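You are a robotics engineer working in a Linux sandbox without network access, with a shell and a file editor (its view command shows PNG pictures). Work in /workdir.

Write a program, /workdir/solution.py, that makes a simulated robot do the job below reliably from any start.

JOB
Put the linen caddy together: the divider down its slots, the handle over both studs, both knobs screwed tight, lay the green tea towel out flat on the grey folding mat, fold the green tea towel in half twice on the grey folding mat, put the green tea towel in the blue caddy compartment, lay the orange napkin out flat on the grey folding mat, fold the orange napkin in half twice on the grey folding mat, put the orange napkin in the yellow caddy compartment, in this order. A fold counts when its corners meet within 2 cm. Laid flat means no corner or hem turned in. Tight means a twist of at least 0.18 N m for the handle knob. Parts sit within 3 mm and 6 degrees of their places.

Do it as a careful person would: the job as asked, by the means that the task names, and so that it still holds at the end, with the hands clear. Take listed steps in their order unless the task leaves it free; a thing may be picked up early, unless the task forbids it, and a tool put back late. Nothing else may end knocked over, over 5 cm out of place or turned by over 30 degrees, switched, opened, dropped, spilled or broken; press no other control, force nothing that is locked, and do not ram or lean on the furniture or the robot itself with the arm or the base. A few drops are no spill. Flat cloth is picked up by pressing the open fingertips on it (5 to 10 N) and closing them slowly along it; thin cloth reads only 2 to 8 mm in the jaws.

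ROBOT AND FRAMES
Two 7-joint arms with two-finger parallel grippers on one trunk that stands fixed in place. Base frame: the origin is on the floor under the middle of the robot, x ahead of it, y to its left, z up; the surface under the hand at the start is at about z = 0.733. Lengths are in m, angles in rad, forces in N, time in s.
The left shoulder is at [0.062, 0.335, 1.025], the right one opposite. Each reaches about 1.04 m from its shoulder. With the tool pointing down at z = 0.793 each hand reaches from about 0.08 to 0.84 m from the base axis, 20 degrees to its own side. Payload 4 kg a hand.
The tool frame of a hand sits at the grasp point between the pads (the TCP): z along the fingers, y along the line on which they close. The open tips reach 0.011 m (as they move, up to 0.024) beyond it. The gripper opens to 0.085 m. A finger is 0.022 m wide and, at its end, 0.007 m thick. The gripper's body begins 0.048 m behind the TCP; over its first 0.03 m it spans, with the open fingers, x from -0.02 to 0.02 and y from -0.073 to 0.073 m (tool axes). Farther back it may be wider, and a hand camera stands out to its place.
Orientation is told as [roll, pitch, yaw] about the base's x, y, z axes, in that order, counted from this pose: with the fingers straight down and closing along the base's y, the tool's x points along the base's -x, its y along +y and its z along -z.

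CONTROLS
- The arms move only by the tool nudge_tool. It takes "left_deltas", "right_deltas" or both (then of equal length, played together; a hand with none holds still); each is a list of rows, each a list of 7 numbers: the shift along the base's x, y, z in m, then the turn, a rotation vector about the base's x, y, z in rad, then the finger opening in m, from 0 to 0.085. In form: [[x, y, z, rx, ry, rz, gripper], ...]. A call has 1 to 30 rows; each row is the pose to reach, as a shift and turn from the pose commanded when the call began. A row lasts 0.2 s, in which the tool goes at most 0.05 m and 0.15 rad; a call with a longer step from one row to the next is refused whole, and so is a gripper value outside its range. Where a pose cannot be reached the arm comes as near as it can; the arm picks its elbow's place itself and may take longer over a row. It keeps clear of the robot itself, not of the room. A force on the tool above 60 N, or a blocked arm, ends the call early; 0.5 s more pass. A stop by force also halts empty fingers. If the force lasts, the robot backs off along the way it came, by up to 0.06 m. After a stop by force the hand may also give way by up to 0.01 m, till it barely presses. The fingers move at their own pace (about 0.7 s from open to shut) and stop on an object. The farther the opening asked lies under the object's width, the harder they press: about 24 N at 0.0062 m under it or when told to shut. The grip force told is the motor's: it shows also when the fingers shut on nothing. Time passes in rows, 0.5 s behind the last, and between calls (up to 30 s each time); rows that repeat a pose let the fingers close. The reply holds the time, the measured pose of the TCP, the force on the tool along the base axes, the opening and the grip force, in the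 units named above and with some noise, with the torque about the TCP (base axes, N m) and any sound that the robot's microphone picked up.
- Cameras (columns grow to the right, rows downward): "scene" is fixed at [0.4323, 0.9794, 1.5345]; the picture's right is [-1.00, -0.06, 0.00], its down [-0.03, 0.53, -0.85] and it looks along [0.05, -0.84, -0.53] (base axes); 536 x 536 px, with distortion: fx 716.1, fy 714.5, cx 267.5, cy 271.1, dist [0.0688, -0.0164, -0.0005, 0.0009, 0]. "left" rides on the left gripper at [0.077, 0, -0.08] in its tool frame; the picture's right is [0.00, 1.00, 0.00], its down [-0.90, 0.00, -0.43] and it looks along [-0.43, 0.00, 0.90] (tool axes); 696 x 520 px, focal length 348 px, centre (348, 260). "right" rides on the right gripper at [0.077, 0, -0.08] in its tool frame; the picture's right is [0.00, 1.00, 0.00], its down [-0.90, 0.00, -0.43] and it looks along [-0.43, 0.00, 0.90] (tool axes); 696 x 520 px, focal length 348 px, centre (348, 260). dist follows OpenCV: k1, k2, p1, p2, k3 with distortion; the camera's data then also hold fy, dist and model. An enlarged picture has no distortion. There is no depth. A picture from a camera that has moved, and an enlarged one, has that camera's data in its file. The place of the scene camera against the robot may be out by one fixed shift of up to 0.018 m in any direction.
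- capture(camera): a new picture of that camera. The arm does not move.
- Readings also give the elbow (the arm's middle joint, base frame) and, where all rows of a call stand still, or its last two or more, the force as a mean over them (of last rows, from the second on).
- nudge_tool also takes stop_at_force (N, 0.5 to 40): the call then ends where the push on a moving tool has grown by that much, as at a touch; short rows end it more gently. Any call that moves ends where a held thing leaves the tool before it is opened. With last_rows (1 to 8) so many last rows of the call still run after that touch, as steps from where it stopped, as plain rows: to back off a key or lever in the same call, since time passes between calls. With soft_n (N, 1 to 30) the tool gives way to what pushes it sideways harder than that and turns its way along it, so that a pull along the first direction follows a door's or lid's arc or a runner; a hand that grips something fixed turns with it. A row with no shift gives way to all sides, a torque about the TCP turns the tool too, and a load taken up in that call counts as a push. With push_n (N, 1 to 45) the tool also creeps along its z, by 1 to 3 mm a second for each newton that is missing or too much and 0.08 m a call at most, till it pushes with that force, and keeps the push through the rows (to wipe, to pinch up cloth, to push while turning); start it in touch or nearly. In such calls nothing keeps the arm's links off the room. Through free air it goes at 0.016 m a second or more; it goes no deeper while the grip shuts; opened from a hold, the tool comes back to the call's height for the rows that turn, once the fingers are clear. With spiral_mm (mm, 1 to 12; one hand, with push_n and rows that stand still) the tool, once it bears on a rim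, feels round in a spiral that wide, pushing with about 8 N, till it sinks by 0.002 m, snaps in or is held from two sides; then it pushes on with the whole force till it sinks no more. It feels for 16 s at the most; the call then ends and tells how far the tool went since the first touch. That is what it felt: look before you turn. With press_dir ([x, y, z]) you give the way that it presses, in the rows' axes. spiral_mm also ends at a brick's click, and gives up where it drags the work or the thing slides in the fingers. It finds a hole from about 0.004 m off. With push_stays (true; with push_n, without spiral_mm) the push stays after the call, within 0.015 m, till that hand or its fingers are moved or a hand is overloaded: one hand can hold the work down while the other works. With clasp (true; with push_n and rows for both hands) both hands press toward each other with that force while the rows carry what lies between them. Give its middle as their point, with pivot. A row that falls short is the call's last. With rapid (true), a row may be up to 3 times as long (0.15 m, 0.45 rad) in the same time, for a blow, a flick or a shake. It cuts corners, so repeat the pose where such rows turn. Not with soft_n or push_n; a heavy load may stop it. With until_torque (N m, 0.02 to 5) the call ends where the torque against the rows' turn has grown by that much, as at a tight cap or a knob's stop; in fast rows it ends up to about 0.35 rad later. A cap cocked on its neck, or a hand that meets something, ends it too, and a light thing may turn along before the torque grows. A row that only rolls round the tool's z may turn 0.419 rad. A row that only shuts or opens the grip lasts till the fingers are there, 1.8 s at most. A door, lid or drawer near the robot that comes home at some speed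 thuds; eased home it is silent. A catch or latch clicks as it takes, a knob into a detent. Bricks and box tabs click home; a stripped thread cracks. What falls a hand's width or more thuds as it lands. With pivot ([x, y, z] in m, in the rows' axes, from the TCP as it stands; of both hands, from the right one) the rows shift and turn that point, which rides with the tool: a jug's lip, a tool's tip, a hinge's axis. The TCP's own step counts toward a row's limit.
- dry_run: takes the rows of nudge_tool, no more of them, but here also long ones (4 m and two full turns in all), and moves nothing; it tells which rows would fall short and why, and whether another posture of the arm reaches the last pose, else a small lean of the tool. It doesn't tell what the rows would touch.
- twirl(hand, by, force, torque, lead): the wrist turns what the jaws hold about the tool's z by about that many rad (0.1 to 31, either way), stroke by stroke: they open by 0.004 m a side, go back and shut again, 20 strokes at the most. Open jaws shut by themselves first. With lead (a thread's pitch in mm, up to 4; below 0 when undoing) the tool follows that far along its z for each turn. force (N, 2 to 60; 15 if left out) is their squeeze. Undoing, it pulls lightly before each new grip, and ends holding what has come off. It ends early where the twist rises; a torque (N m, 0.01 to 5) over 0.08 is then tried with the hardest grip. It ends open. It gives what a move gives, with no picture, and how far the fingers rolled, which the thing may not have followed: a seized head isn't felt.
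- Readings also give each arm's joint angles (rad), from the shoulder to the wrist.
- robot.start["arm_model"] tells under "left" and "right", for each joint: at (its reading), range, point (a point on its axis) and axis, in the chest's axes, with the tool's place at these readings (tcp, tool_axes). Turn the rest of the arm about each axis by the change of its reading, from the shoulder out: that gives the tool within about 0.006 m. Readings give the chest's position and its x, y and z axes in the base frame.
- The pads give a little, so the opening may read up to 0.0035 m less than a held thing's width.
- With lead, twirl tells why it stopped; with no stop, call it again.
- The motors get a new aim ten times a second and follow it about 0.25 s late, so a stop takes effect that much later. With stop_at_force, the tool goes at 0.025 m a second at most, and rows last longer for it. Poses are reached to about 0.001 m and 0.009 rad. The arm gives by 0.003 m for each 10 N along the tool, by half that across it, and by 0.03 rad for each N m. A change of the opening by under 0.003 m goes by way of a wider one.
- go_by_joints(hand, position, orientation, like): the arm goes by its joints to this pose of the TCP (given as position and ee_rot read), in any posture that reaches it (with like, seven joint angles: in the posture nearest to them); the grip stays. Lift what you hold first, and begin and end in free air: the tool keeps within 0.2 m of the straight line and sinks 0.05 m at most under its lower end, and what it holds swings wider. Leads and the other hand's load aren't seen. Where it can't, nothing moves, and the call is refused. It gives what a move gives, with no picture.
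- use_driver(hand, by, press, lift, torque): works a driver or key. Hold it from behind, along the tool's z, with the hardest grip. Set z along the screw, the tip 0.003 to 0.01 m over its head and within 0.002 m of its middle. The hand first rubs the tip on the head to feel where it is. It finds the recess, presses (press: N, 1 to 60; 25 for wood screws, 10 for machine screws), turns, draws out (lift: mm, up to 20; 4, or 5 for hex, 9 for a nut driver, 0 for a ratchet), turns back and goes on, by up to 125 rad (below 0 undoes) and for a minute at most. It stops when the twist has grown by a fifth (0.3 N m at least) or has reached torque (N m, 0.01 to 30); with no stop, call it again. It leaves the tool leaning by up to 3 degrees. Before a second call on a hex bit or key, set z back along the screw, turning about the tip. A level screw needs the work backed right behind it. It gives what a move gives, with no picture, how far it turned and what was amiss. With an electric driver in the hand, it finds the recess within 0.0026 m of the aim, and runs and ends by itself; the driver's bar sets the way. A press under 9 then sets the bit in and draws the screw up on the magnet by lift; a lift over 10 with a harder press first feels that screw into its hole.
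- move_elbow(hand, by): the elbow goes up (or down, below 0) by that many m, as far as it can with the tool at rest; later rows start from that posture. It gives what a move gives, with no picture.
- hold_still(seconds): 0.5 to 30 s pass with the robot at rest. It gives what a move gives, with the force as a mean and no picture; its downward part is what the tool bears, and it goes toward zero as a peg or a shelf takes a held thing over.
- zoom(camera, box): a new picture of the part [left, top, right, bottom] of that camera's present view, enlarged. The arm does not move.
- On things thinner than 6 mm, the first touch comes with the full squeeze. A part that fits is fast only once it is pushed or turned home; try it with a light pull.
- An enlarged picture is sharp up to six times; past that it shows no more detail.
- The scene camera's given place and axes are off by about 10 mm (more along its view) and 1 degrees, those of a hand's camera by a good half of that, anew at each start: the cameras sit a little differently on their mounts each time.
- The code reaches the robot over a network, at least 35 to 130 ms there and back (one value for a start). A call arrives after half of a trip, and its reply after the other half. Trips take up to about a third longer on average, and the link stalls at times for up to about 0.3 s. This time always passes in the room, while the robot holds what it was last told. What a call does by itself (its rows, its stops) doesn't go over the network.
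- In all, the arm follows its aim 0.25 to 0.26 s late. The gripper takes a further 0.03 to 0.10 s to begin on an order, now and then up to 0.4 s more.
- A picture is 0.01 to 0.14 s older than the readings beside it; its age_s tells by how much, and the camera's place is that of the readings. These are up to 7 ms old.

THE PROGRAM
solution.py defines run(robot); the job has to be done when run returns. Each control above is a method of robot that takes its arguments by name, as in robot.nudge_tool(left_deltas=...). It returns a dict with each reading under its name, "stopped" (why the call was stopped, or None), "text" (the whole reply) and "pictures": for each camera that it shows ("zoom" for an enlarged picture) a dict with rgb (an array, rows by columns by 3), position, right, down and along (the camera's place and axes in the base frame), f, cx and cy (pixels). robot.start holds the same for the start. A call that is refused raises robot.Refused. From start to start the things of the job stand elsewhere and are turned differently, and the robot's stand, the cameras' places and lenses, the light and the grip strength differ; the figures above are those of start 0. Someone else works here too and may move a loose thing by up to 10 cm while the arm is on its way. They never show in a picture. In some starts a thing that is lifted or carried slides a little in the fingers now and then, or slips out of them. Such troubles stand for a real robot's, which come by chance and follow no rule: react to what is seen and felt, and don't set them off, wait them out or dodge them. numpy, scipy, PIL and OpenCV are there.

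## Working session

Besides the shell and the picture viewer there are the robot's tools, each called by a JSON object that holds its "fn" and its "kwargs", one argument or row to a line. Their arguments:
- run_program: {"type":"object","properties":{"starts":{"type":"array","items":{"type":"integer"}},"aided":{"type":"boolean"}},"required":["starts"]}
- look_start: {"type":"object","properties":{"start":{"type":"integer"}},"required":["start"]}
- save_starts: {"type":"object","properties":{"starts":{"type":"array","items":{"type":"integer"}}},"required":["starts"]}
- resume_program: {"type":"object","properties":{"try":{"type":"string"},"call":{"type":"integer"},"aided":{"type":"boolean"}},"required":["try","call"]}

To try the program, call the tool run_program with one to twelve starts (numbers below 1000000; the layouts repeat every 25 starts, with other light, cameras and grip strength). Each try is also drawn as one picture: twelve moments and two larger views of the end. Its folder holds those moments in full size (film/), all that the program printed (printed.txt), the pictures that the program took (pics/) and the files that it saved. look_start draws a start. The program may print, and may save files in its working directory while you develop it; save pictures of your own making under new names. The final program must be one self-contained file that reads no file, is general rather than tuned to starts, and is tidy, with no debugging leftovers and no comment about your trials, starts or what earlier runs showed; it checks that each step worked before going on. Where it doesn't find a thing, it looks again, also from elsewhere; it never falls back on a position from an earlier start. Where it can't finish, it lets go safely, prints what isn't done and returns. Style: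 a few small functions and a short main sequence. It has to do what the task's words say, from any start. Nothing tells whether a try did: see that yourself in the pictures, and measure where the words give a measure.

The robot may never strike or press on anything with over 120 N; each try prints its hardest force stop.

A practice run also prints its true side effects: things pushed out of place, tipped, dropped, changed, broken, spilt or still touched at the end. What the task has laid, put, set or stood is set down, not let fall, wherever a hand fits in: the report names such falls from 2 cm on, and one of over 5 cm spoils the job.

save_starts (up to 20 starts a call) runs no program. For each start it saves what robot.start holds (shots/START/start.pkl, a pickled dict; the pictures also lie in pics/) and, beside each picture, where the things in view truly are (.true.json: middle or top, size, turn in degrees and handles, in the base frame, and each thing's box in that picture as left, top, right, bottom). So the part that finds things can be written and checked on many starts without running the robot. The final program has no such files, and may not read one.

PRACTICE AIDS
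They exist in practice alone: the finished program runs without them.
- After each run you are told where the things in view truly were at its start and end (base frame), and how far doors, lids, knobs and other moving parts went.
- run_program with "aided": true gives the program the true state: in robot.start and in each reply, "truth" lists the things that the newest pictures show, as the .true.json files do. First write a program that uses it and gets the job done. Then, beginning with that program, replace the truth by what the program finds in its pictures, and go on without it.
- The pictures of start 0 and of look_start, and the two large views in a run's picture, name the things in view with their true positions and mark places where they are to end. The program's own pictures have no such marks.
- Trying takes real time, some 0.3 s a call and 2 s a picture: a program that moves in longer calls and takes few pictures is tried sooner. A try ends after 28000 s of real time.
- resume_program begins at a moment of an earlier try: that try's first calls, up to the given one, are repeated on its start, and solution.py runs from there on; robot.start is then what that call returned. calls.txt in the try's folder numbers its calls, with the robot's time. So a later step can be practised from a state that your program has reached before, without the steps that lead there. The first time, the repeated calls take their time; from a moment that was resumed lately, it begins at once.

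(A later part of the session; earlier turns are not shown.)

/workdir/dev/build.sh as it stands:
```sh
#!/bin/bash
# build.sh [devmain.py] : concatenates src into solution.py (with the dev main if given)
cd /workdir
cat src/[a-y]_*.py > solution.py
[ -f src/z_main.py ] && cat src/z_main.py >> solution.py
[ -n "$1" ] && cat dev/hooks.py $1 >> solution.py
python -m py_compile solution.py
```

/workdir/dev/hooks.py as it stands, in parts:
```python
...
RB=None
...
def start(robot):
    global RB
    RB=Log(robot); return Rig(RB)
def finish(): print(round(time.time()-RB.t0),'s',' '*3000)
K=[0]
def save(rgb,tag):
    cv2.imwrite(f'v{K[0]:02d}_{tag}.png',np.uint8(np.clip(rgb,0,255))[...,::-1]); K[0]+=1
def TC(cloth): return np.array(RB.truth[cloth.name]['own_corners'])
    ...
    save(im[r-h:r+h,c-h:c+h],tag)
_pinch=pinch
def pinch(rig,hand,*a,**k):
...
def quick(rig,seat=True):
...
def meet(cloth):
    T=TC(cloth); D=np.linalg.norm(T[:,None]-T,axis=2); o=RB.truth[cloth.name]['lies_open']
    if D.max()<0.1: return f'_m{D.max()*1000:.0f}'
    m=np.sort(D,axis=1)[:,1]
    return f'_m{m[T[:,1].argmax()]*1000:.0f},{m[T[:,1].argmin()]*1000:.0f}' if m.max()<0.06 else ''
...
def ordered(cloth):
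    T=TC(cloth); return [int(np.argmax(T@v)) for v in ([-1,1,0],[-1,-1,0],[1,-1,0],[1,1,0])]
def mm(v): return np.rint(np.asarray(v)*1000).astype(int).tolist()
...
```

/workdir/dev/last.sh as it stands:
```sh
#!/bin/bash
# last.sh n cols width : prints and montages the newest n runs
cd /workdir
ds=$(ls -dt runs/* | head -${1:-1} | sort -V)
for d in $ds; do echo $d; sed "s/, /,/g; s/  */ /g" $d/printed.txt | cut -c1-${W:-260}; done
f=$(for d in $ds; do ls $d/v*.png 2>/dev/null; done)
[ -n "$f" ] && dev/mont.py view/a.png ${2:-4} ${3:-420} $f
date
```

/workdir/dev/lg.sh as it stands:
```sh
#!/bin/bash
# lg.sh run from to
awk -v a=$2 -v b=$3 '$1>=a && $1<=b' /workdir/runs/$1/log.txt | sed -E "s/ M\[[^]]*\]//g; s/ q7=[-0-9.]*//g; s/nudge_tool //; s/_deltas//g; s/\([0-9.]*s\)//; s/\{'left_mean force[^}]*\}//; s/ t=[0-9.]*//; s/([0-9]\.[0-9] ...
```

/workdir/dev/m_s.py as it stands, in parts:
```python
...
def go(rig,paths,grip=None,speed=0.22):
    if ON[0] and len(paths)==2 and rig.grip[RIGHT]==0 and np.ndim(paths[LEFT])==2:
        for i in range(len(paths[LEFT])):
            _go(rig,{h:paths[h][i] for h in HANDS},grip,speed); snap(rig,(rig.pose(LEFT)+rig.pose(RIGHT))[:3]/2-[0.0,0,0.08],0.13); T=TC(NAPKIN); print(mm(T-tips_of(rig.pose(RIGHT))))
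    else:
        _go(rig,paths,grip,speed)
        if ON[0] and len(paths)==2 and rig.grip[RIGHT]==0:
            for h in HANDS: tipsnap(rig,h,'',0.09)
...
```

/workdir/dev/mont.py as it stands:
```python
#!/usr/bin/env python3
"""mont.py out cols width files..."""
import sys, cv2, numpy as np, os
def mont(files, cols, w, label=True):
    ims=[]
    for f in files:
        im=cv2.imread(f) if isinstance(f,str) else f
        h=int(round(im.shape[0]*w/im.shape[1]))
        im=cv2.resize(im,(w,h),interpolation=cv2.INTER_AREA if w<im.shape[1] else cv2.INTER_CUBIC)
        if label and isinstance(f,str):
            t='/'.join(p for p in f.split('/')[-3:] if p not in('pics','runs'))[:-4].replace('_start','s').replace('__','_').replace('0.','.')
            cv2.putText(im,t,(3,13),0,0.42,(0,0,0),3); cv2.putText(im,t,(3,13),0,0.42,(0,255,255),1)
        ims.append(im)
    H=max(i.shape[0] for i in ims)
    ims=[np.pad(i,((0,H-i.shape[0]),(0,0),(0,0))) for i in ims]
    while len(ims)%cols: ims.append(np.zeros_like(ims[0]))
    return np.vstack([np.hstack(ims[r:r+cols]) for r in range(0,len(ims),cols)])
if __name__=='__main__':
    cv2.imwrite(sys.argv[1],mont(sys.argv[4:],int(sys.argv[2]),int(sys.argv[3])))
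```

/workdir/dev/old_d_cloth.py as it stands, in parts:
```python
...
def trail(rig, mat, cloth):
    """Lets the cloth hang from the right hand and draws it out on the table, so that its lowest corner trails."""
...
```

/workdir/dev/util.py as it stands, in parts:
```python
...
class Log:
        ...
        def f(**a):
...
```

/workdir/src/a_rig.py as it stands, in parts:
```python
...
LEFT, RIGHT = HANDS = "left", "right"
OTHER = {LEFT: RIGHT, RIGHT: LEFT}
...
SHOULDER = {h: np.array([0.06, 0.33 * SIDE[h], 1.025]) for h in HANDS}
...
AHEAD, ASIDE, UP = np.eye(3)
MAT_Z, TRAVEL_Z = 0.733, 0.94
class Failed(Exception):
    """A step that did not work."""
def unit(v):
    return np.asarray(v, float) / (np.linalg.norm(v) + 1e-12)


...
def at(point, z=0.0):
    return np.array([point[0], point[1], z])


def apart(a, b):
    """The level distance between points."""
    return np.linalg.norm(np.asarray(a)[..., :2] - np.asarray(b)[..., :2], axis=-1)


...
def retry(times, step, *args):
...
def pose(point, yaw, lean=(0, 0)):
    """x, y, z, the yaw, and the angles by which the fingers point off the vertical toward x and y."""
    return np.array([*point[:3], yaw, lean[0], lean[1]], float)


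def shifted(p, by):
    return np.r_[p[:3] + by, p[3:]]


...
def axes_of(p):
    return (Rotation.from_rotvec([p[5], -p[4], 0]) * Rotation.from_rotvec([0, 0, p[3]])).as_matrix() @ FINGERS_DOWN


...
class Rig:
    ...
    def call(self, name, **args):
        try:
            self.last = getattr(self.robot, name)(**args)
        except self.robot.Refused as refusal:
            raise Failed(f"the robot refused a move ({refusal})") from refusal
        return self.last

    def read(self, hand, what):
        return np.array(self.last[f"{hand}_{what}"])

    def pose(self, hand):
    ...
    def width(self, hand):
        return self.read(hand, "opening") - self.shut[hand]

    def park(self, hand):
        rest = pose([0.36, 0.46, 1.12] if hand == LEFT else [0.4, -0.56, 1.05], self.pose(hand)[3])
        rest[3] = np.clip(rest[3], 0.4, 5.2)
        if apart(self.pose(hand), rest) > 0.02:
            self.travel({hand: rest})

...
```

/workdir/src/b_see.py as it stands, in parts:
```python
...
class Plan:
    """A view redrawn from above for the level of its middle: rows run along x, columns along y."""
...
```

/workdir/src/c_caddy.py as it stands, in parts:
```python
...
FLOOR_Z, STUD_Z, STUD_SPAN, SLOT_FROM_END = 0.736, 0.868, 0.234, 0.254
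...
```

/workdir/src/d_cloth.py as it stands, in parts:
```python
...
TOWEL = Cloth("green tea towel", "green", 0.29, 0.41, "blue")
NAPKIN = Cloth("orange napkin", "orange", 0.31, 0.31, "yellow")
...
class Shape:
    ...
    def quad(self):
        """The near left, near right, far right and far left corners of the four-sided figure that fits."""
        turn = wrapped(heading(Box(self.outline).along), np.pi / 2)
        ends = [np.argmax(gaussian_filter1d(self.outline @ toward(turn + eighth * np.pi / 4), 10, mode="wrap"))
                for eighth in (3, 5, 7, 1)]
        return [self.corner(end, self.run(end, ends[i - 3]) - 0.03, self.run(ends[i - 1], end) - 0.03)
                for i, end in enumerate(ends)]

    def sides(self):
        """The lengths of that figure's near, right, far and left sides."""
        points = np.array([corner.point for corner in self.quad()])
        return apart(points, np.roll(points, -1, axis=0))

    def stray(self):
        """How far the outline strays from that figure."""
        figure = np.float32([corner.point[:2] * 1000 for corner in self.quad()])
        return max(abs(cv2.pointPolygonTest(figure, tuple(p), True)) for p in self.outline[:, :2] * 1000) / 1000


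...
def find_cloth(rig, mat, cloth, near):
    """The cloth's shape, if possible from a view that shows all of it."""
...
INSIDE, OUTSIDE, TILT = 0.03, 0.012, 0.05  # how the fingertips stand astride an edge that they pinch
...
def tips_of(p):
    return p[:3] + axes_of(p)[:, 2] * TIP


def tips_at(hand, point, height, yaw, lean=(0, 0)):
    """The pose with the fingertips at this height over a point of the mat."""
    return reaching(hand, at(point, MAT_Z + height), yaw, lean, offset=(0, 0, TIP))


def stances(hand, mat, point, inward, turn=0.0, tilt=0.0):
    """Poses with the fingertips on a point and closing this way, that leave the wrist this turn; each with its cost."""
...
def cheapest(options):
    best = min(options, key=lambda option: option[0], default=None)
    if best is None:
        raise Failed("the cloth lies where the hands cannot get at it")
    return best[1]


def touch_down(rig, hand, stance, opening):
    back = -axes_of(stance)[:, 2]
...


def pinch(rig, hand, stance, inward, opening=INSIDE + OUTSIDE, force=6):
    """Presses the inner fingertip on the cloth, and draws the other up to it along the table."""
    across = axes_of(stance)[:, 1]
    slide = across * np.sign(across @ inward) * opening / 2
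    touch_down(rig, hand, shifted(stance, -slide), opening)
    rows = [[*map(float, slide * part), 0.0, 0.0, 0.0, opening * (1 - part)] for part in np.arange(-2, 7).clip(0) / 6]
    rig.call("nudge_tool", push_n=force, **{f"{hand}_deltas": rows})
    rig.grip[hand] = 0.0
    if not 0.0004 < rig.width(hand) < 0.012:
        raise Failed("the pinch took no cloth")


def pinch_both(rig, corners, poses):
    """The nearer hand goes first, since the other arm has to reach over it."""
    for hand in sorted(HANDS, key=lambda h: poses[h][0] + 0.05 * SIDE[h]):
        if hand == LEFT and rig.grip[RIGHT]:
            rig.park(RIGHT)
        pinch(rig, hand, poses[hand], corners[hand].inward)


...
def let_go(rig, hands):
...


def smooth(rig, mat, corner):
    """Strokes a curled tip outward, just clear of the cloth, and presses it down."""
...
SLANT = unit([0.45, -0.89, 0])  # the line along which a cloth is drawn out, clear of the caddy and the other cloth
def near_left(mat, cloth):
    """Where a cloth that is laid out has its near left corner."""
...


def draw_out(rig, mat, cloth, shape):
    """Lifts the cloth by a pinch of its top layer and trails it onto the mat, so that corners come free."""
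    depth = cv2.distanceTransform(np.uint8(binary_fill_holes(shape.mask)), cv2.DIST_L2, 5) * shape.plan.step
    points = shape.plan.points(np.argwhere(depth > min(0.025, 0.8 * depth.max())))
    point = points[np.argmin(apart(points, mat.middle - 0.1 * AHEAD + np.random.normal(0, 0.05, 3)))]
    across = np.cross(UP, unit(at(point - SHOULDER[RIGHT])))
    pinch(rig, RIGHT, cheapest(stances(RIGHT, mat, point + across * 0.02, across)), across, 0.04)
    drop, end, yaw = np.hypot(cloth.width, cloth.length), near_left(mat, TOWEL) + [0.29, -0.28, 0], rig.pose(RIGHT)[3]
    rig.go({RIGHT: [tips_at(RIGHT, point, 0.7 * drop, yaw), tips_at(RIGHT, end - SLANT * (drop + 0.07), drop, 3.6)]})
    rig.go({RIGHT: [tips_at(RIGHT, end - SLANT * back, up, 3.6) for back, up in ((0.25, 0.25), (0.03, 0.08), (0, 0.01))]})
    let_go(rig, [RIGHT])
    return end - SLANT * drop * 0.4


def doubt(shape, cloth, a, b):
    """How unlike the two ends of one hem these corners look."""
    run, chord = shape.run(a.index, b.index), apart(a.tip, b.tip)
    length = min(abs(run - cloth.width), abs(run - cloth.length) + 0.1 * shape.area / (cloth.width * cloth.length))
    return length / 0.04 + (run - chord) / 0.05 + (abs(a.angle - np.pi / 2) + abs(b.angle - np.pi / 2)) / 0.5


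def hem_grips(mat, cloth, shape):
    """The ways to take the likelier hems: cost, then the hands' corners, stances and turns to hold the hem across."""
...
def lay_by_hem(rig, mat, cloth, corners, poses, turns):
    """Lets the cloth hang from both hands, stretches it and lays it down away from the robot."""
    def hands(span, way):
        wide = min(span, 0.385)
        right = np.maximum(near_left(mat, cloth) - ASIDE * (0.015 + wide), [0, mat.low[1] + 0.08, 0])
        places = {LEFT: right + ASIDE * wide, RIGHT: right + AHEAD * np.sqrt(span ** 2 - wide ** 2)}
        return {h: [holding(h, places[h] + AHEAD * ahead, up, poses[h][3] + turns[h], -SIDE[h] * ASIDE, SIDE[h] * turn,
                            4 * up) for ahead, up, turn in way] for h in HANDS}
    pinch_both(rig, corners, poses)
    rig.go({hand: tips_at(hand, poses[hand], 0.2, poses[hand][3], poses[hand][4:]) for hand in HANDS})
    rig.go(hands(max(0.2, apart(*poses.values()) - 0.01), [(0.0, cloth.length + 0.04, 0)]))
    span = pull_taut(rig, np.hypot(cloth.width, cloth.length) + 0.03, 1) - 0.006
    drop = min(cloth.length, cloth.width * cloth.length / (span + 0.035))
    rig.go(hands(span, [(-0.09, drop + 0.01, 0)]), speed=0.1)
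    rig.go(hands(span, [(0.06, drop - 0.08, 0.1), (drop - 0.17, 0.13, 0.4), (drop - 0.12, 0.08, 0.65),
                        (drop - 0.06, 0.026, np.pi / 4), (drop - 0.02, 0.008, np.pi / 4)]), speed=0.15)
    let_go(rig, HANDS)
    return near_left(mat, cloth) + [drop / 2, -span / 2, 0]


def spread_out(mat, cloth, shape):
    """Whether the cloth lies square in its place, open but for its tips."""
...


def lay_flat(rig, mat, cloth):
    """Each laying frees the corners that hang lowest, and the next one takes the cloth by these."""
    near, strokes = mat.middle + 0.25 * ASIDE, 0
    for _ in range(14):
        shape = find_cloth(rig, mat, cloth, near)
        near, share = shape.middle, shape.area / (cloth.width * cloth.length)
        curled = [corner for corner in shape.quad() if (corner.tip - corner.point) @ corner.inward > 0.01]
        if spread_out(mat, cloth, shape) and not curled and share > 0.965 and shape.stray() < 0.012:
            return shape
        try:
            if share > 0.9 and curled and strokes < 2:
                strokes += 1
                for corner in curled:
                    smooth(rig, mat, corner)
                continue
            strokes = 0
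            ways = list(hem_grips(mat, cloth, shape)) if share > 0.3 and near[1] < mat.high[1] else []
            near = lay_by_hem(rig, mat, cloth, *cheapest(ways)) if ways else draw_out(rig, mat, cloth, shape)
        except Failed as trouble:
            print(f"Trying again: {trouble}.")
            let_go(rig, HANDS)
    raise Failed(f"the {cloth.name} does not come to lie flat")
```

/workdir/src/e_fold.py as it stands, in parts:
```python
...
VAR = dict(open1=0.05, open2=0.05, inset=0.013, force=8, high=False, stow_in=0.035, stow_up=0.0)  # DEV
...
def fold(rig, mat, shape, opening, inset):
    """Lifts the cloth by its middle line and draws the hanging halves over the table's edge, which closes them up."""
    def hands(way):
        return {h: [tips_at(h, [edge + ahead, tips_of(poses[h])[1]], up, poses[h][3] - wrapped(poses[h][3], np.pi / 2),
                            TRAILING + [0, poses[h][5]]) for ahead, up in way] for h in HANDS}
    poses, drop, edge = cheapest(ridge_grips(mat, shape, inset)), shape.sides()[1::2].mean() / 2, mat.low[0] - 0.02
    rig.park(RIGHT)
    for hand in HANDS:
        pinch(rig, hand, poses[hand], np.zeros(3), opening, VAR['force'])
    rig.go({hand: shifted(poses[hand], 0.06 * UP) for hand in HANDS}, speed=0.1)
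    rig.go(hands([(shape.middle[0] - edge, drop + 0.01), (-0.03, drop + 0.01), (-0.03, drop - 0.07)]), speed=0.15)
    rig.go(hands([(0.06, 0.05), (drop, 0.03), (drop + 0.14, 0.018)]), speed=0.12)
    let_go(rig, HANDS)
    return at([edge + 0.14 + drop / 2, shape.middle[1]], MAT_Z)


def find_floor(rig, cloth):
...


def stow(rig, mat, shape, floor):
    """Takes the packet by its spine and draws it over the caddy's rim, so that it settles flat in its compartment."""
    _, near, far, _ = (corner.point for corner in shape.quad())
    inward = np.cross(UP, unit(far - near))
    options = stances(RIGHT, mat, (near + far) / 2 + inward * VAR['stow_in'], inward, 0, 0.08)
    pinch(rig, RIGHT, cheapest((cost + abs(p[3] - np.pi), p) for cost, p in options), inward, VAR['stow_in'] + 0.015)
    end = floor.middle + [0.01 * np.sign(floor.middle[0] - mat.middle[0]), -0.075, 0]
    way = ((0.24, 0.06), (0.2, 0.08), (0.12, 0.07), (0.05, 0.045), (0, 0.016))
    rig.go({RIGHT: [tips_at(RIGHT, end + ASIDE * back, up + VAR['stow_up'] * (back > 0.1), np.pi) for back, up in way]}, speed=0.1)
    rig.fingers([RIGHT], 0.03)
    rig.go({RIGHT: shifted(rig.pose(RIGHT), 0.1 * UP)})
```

View /workdir/view/a.png

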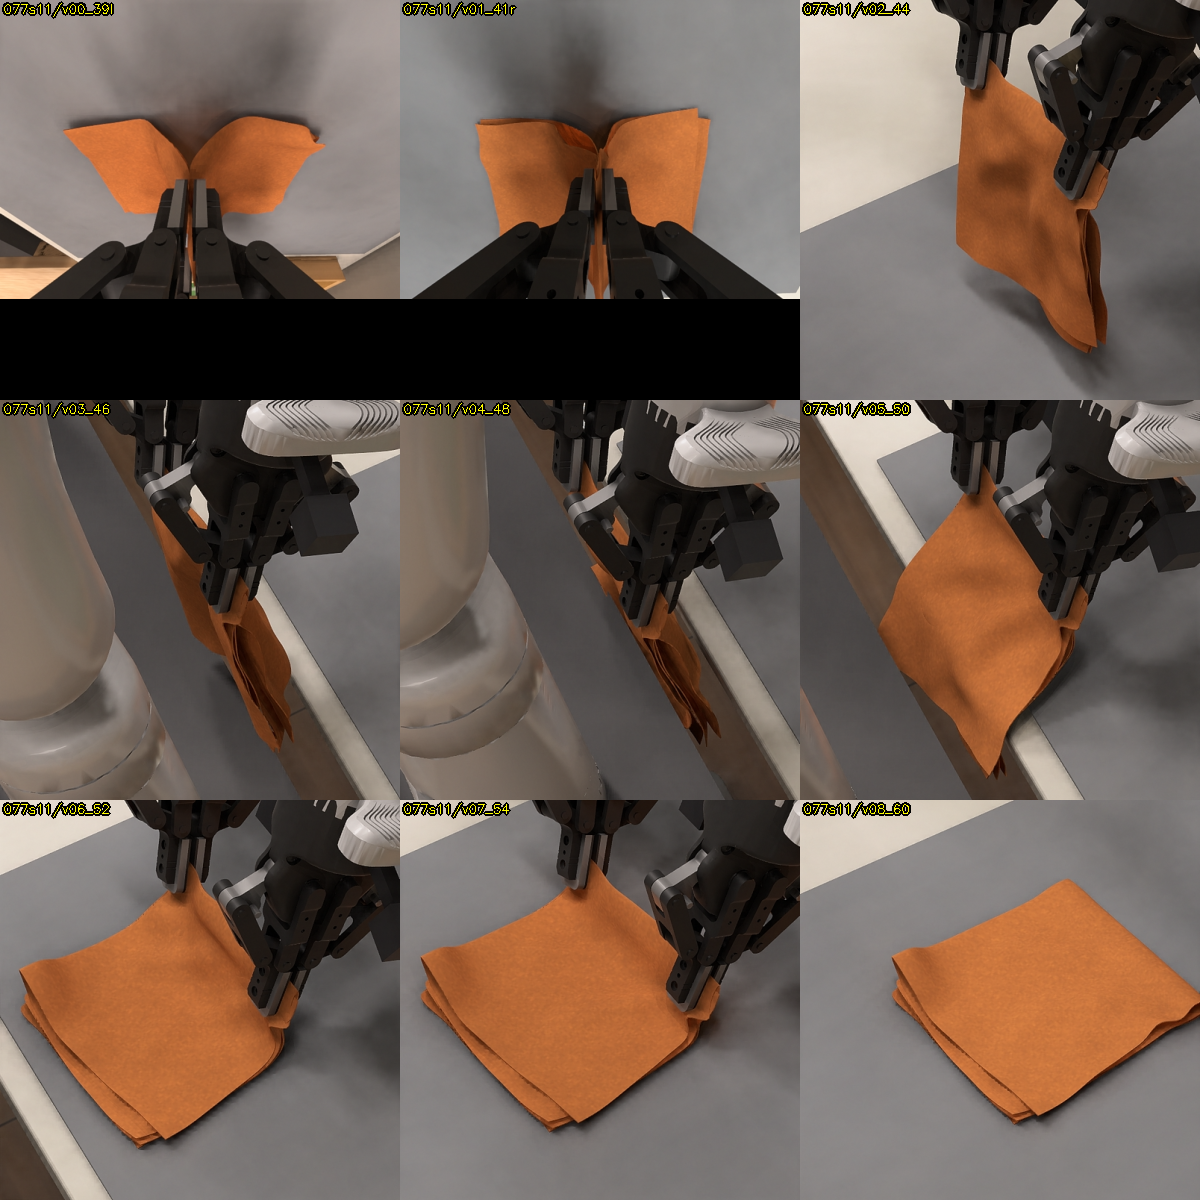

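```bash
cd /workdir && python - <<'EOF'
s=open('/workdir/src/d_cloth.py').read()
a=s.index("def pinch(rig"); b=s.index("def pinch_both")
s=s[:a]+'''def gather(rig, slides, opening, force):
    """Presses the fingertips on the cloth and closes them slowly, while each hand slides by that much."""
    parts = np.r_[0, 0, np.linspace(0, 1, round(opening / 0.007) + 1)]
    rig.call("nudge_tool", push_n=force, **{
        f"{hand}_deltas": [np.r_[slide * part, 0, 0, 0, opening * (1 - part)].tolist() for part in parts]
        for hand, slide in slides.items()})
    rig.grip.update(dict.fromkeys(slides, 0.0))
    if not all(holds(rig, hand) for hand in slides):
        raise Failed("the pinch took no cloth")


def holds(rig, hand):
    return rig.grip[hand] == 0 and 0.0004 < rig.width(hand) < 0.02


def pinch(rig, hand, stance, inward, opening=INSIDE + OUTSIDE):
    """Presses the inner fingertip on the cloth, and draws the other up to it along the table."""
    across = axes_of(stance)[:, 1]
    slide = across * np.sign(across @ inward) * opening / 2
    touch_down(rig, hand, shifted(stance, -slide), opening)
    gather(rig, {hand: slide}, opening, 6)


'''+s[b:]
a=s.index("def draw_out"); b=s.index("def doubt")
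s=s[:a]+'''def trail(rig, mat, cloth, hand):
    """Lets the cloth hang from one hand and trails it onto the mat, so that corners come free."""
    drop, end, here = np.hypot(cloth.width, cloth.length), near_left(mat, TOWEL) + [0.29, -0.28, 0], rig.pose(hand)
    rig.go({hand: [tips_at(hand, here, 0.7 * drop, here[3]), tips_at(hand, end - SLANT * (drop + 0.07), drop, 3.6)]})
    rig.go({hand: [tips_at(hand, end - SLANT * back, up, 3.6) for back, up in ((0.25, 0.25), (0.03, 0.08), (0, 0.015))]})
    let_go(rig, [hand])
    return end - SLANT * drop * 0.4


def set_down(rig, mat, cloth):
    """After a mishap: frees the hands, and brings a cloth that is still in the air back onto the mat."""
    bearers = [hand for hand in HANDS if holds(rig, hand) and tips_of(rig.pose(hand))[2] > MAT_Z + 0.03]
    let_go(rig, [hand for hand in HANDS if hand not in bearers[-1:]])
    for hand in bearers[-1:]:
        rig.park(OTHER[hand])
        trail(rig, mat, cloth, hand)


def draw_out(rig, mat, cloth, shape):
    """Trails the cloth onto the mat by a pinch of its top layer."""
    depth = cv2.distanceTransform(np.uint8(binary_fill_holes(shape.mask)), cv2.DIST_L2, 5) * shape.plan.step
    points = shape.plan.points(np.argwhere(depth > min(0.025, 0.8 * depth.max())))
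    point = points[np.argmin(apart(points, mat.middle - 0.1 * AHEAD + np.random.normal(0, 0.05, 3)))]
    across = np.cross(UP, unit(at(point - SHOULDER[RIGHT])))
    pinch(rig, RIGHT, cheapest(stances(RIGHT, mat, point + across * 0.02, across)), across, 0.04)
    return trail(rig, mat, cloth, RIGHT)


'''+s[b:]
s=s.replace('''    rig.go(hands(span, [(0.06, drop - 0.08, 0.1), (drop - 0.17, 0.13, 0.4), (drop - 0.12, 0.08, 0.65),
                        (drop - 0.06, 0.026, np.pi / 4), (drop - 0.02, 0.008, np.pi / 4)]), speed=0.15)
''','''    last = [(drop - 0.06, 0.032, np.pi / 4)] if VAR['high'] else [(drop - 0.06, 0.026, np.pi / 4), (drop - 0.02, 0.008, np.pi / 4)]
    rig.go(hands(span, [(0.06, drop - 0.08, 0.1), (drop - 0.17, 0.13, 0.4), (drop - 0.12, 0.08, 0.65), *last]), speed=0.15)
''')
a=s.index("def lay_flat")
s=s[:a]+'''def lay_flat(rig, mat, cloth, near):
    """Each laying frees the corners that hang lowest, and the next one takes the cloth by these."""
    shares, strokes = [], 0
    for _ in range(20):
        shape = find_cloth(rig, mat, cloth, near)
        near, share = shape.middle, shape.area / (cloth.width * cloth.length)
        curled = [corner for corner in shape.quad() if (corner.tip - corner.point) @ corner.inward > 0.01]
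        if spread_out(mat, cloth, shape) and not curled and share > 0.965 and shape.stray() < 0.012:
            return shape
        try:
            strokes = strokes + 1 if share > 0.9 and curled and strokes < 2 else 0
            if strokes:
                for corner in curled:
                    smooth(rig, mat, corner)
                continue
            stuck = len(shares) > 1 and max(share, shares[-1]) < min(shares[-2] + 0.03, 0.85)
            ways = list(hem_grips(mat, cloth, shape)) if share > 0.3 and near[1] < mat.high[1] and not stuck else []
            shares = [*shares, share] if ways else []
            near = lay_by_hem(rig, mat, cloth, *cheapest(ways)) if ways else draw_out(rig, mat, cloth, shape)
        except Failed as trouble:
            print(f"Trying again: {trouble}.")
            retry(3, set_down, rig, mat, cloth)
    raise Failed(f"the {cloth.name} does not come to lie flat")
'''
open('/workdir/src/d_cloth.py','w').write(s)
s=open('/workdir/src/e_fold.py').read()
s=s.replace('''        pinch(rig, hand, poses[hand], np.zeros(3), opening, VAR['force'])
''','''        touch_down(rig, hand, poses[hand], opening)
    gather(rig, dict.fromkeys(HANDS, np.zeros(3)), opening, VAR['force'])
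''').replace('''drop + 0.01), (-0.03, drop + 0.01), (-0.03, drop - 0.07)]), speed=0.15)
    rig.go(hands([(0.06''','''drop + 0.01), (0.03, drop - 0.012)]), speed=0.15)
    rig.go(hands([(-0.05, drop - 0.042), (-0.02, drop - 0.07)]), speed=0.06)
    rig.go(hands([(0.06''')
s+='''

def take_out(rig, mat, cloth, floor):
    pinch(rig, RIGHT, tips_at(RIGHT, floor.middle + [0.01 * np.sign(floor.middle[0] - mat.middle[0]), 0.04, 0], 0, np.pi), ASIDE, 0.036)
    return trail(rig, mat, cloth, RIGHT)
'''
open('/workdir/src/e_fold.py','w').write(s)
s=open('/workdir/dev/hooks.py').read()
a=s.index("_pinch=pinch"); b=s.index("_taut=")
s=s[:a]+'''_gather=gather
WID={}
def gather(rig,slides,*a,**k):
    try: return _gather(rig,slides,*a,**k)
    finally:
        for hand in slides: WID[hand]=round(float(rig.width(hand))*1000,1); print(f'{hand[0]}{rig.width(hand)*1000:.1f}',end=' ')
'''+s[b:]
open('/workdir/dev/hooks.py','w').write(s)
EOF
cat > dev/m_e.py <<'EOF'
import json, random
def rec(**k):
    with open('rec.jsonl','a') as f: f.write(json.dumps(dict(k,n=RB.n,pic=K[0]-1,**VAR))+'\n')
def closeup(rig,cloth,point,tag):
    v=rig.look(RIGHT,point,0.3,np.pi/2,0.2); pl=Plan(v,point,0.14,0.0005)
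    pickle.dump(dict(pic=v.picture,mount=rig.mount[RIGHT],gains=rig.gains[RIGHT],point=point,truth=RB.truth[cloth.name],cloth=tuple(cloth)),open(f'c{K[0]:02d}.pkl','wb'))
    save(pl.rgb,tag+meet(cloth))
def run(robot):
    rig=start(robot); random.seed(float(robot.start['right_position'][0])+time.time())
    try:
        mat=quick(rig)
        for cloth in (TOWEL,NAPKIN):
            near=mat.middle+0.25*ASIDE; floor=find_floor(rig,cloth)
            for ep in range(2):
                if time.time()-RB.t0>LIMIT: break
                VAR.update({k:random.choice(v) for k,v in CHOICES.items()}); inside=False
                def rel(k): T=TC(cloth)[o]; return mm(T[[3,2,1]]-T[0]) if k else mm([T[3]-T[0],T[2]-T[1]])
                def look(near,k,what):
                    w=dict(WID); shape=find_cloth(rig,mat,cloth,near)
                    rec(what=what,cloth=cloth.colour,ep=ep,rel=rel(k),m=meet(cloth),sides=mm(shape.sides()),stray=mm(shape.stray()),w=[w[h] for h in HANDS]); return shape
                try:
                    k0=K[0]; shape=lay_flat(rig,mat,cloth,near); o=ordered(cloth); print('FLAT',end=' ')
                    rec(what='flat',cloth=cloth.colour,ep=ep,looks=K[0]-k0,o=RB.truth[cloth.name]['lies_open'],top=mm(RB.truth[cloth.name]['top_z']-MAT_Z),rel=mm(TC(cloth)[o]-[c.point for c in shape.quad()]),sides=mm(shape.sides()))
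                    shape=look(fold(rig,mat,shape,VAR['open1'],0.014),0,'f1')
                    shape=look(slide(rig,mat,shape,at([max(0.47,mat.low[0]+0.185),mat.middle[1]+0.05],MAT_Z),np.pi/2),0,'s1')
                    shape=look(fold(rig,mat,shape,VAR['open2'],VAR['inset']),1,'f2'); near=shape.middle; closeup(rig,cloth,at(near,MAT_Z+0.005),'F')
                    if np.abs(rel(1)).max()<40:
                        shape=look(slide(rig,mat,shape,at([floor.middle[0],mat.low[1]+0.17],MAT_Z),-np.pi/2),1,'s2')
                        stow(rig,mat,shape,floor); inside=True; closeup(rig,cloth,floor.middle+0.005*UP,'IN'); print('IN',meet(cloth))
                        rec(what='in',cloth=cloth.colour,ep=ep,rel=rel(1),m=meet(cloth),w=WID[RIGHT],top=mm(RB.truth[cloth.name]['top_z']-FLOOR_Z),at=mm(TC(cloth).mean(0)-floor.middle))
                        if ep==0: near=retry(3,take_out,rig,mat,cloth,floor)
                    elif ep: 
                        shape=look(slide(rig,mat,shape,at([floor.middle[0],mat.low[1]+0.17],MAT_Z),-np.pi/2),1,'s2'); stow(rig,mat,shape,floor)
                except Failed as e:
                    print('FAILED',RB.n,e); rec(what='fail',why=str(e)); retry(3,set_down,rig,mat,cloth); near=mat.middle
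                    if ep or inside: raise
    except Exception: traceback.print_exc(file=sys.stdout,limit=-1)
    finish()
import builtins
def print(*a,**k):
    if 'file' not in k and not (len(a)>2 and str(a[-1]).isspace()):
        with open('out.txt','a') as f: builtins.print(*a,**k,file=f)
    else: builtins.print(*a,**k)
LIMIT=2300
CHOICES=dict(open1=[0.044,0.052],open2=[0.045,0.052,0.084],inset=[0.013,0.024],high=[True,False],stow_in=[0.025,0.04],stow_up=[0.0,0.03])
EOF
dev/build.sh dev/m_f.py
```

```text
(no output)
```

{"fn": "resume_program", "kwargs": {
  "try": "042_start11",
  "call": 205,
  "aided": true
}}

```text
start 11: the program ran to its end; ended at 607 s after 69 calls; force stops 0; side effects: none; picture: runs/078_start11/film.png
truly, at the start (base frame, m): caddy divider middle [0.327, -0.205, 0.761], turned 87.0 degrees; caddy handle middle [0.584, -0.222, 0.741], turned 6.0 degrees; handle knob middle [0.362, -0.456, 0.744], turned 138.0 degrees; handle knob middle [0.505, -0.376, 0.744], turned 36.0 degrees; green tea towel middle [0.294, 0.027, 0.747], its own corners [[0.287, 0.116, 0.731], [0.251, 0.057, 0.733], [0.389, -0.057, 0.734], [0.313, 0.005, 0.781]], 26% lying open; grey folding mat top [0.5, -0.285, 0.733], turned -90.0 degrees; blue caddy compartment top [0.378, -0.645, 0.736], turned -90.0 degrees; orange napkin middle [0.58, 0.085, 0.746], its own corners [[0.623, 0.095, 0.732], [0.668, 0.046, 0.734], [0.582, -0.029, 0.731], [0.518, 0.2, 0.732]], 31% lying open; yellow caddy compartment top [0.621, -0.645, 0.736], turned -90.0 degrees; linen caddy middle [0.49, -0.645, 0.805], turned -90.0 degrees; fountain tower middle [0.44, 0.278, 0.797], turned -90.0 degrees; fountain auger middle [0.535, 0.297, 0.819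], turned -90.0 degrees; small tier middle [0.325, 0.293, 0.743], turned -90.0 degrees
truly, at the end (base frame, m): caddy divider middle [0.51, -0.646, 0.764], turned 90.0 degrees; caddy handle middle [0.51, -0.645, 0.858], turned 90.0 degrees; handle knob middle [0.51, -0.762, 0.883], turned 138.0 degrees; handle knob middle [0.51, -0.528, 0.883], turned 36.0 degrees; green tea towel middle [0.37, -0.674, 0.741], its own corners [[0.279, -0.595, 0.744], [0.279, -0.597, 0.742], [0.272, -0.598, 0.737], [0.274, -0.613, 0.744]], 25% lying open; grey folding mat top [0.5, -0.285, 0.733], turned -90.0 degrees; blue caddy compartment top [0.378, -0.644, 0.736], turned -90.0 degrees; orange napkin middle [0.58, 0.084, 0.745], its own corners [[0.625, 0.094, 0.731], [0.668, 0.046, 0.732], [0.583, -0.028, 0.731], [0.517, 0.2, 0.732]], 31% lying open; yellow caddy compartment top [0.621, -0.645, 0.736], turned -90.0 degrees; linen caddy middle [0.49, -0.644, 0.805], turned -90.0 degrees; fountain base middle [0.44, 0.533, 0.772], turned -90.0 degrees; fountain tower middle [0.44, 0.278, 0.797], turned -90.0 degrees; fountain crown middle [0.3, 0.398, 0.742], turned -90.0 degrees; tier spacer middle [0.29, 0.492, 0.738], turned -90.0 degrees; medium tier middle [0.425, 0.383, 0.743], turned -90.0 degrees; fountain auger middle [0.535, 0.297, 0.819], turned -90.0 degrees
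```

```bash
cd /workdir && W=400 dev/last.sh 1 4 300
```

```text
runs/078_start11
042_start11
|0@3 o98 l2.2 r2.4 
|1@20 o51_m4,3 [[-2,3,-2],[-2,0,-2]] sides [293,202,291,203] 
|2@27 o51_m4,2 [[-3,-2,-2],[0,-1,-2]] sides [201,291,200,291] 
l6.7 r10.4 
|3@44 o27_m26 [[-24,10,-2],[-20,11,-4],[-4,5,-6]] sides [208,164,204,132] 
|5@59 o27_m26 [[9,24,-2],[10,20,-4],[4,3,-6]] sides [168,206,129,211] r6.2 IN _m19 0.765 [[5,18,0],[5,16,-2],[-2,15,-7]]
197 s 
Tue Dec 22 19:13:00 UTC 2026
```

View /workdir/view/a.png

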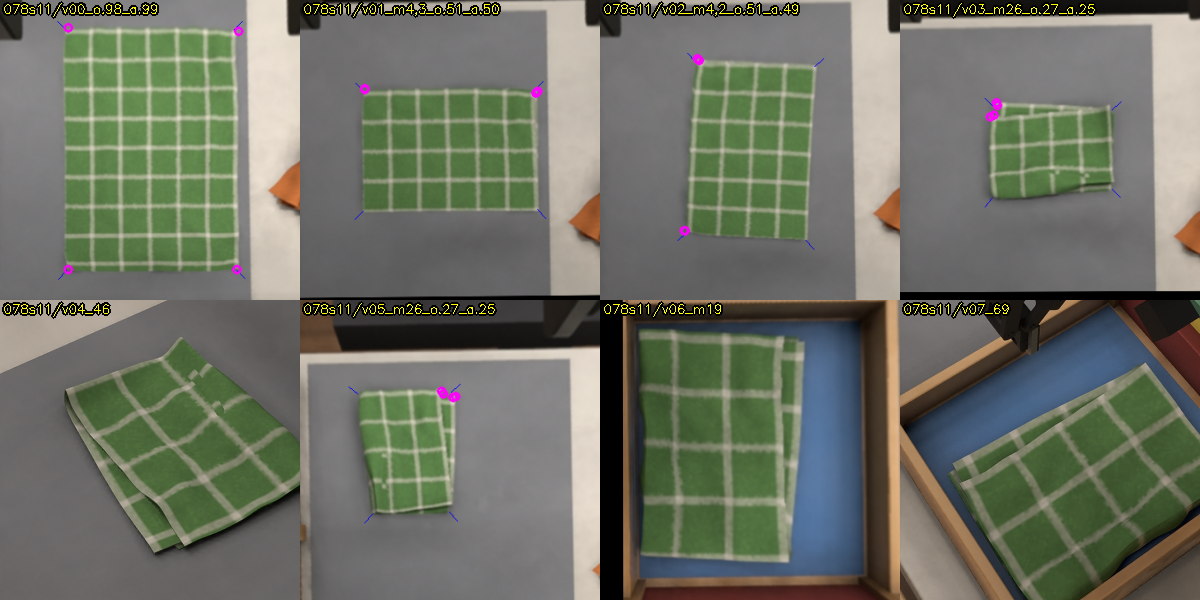

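```bash
cd /workdir && sed -i "s/mat.middle\[0\]), -0.075, 0\]/mat.middle[0]), VAR['stow_in'] - 0.085, 0]/" src/e_fold.py && dev/build.sh dev/m_e.py
```

```text
(no output)
```

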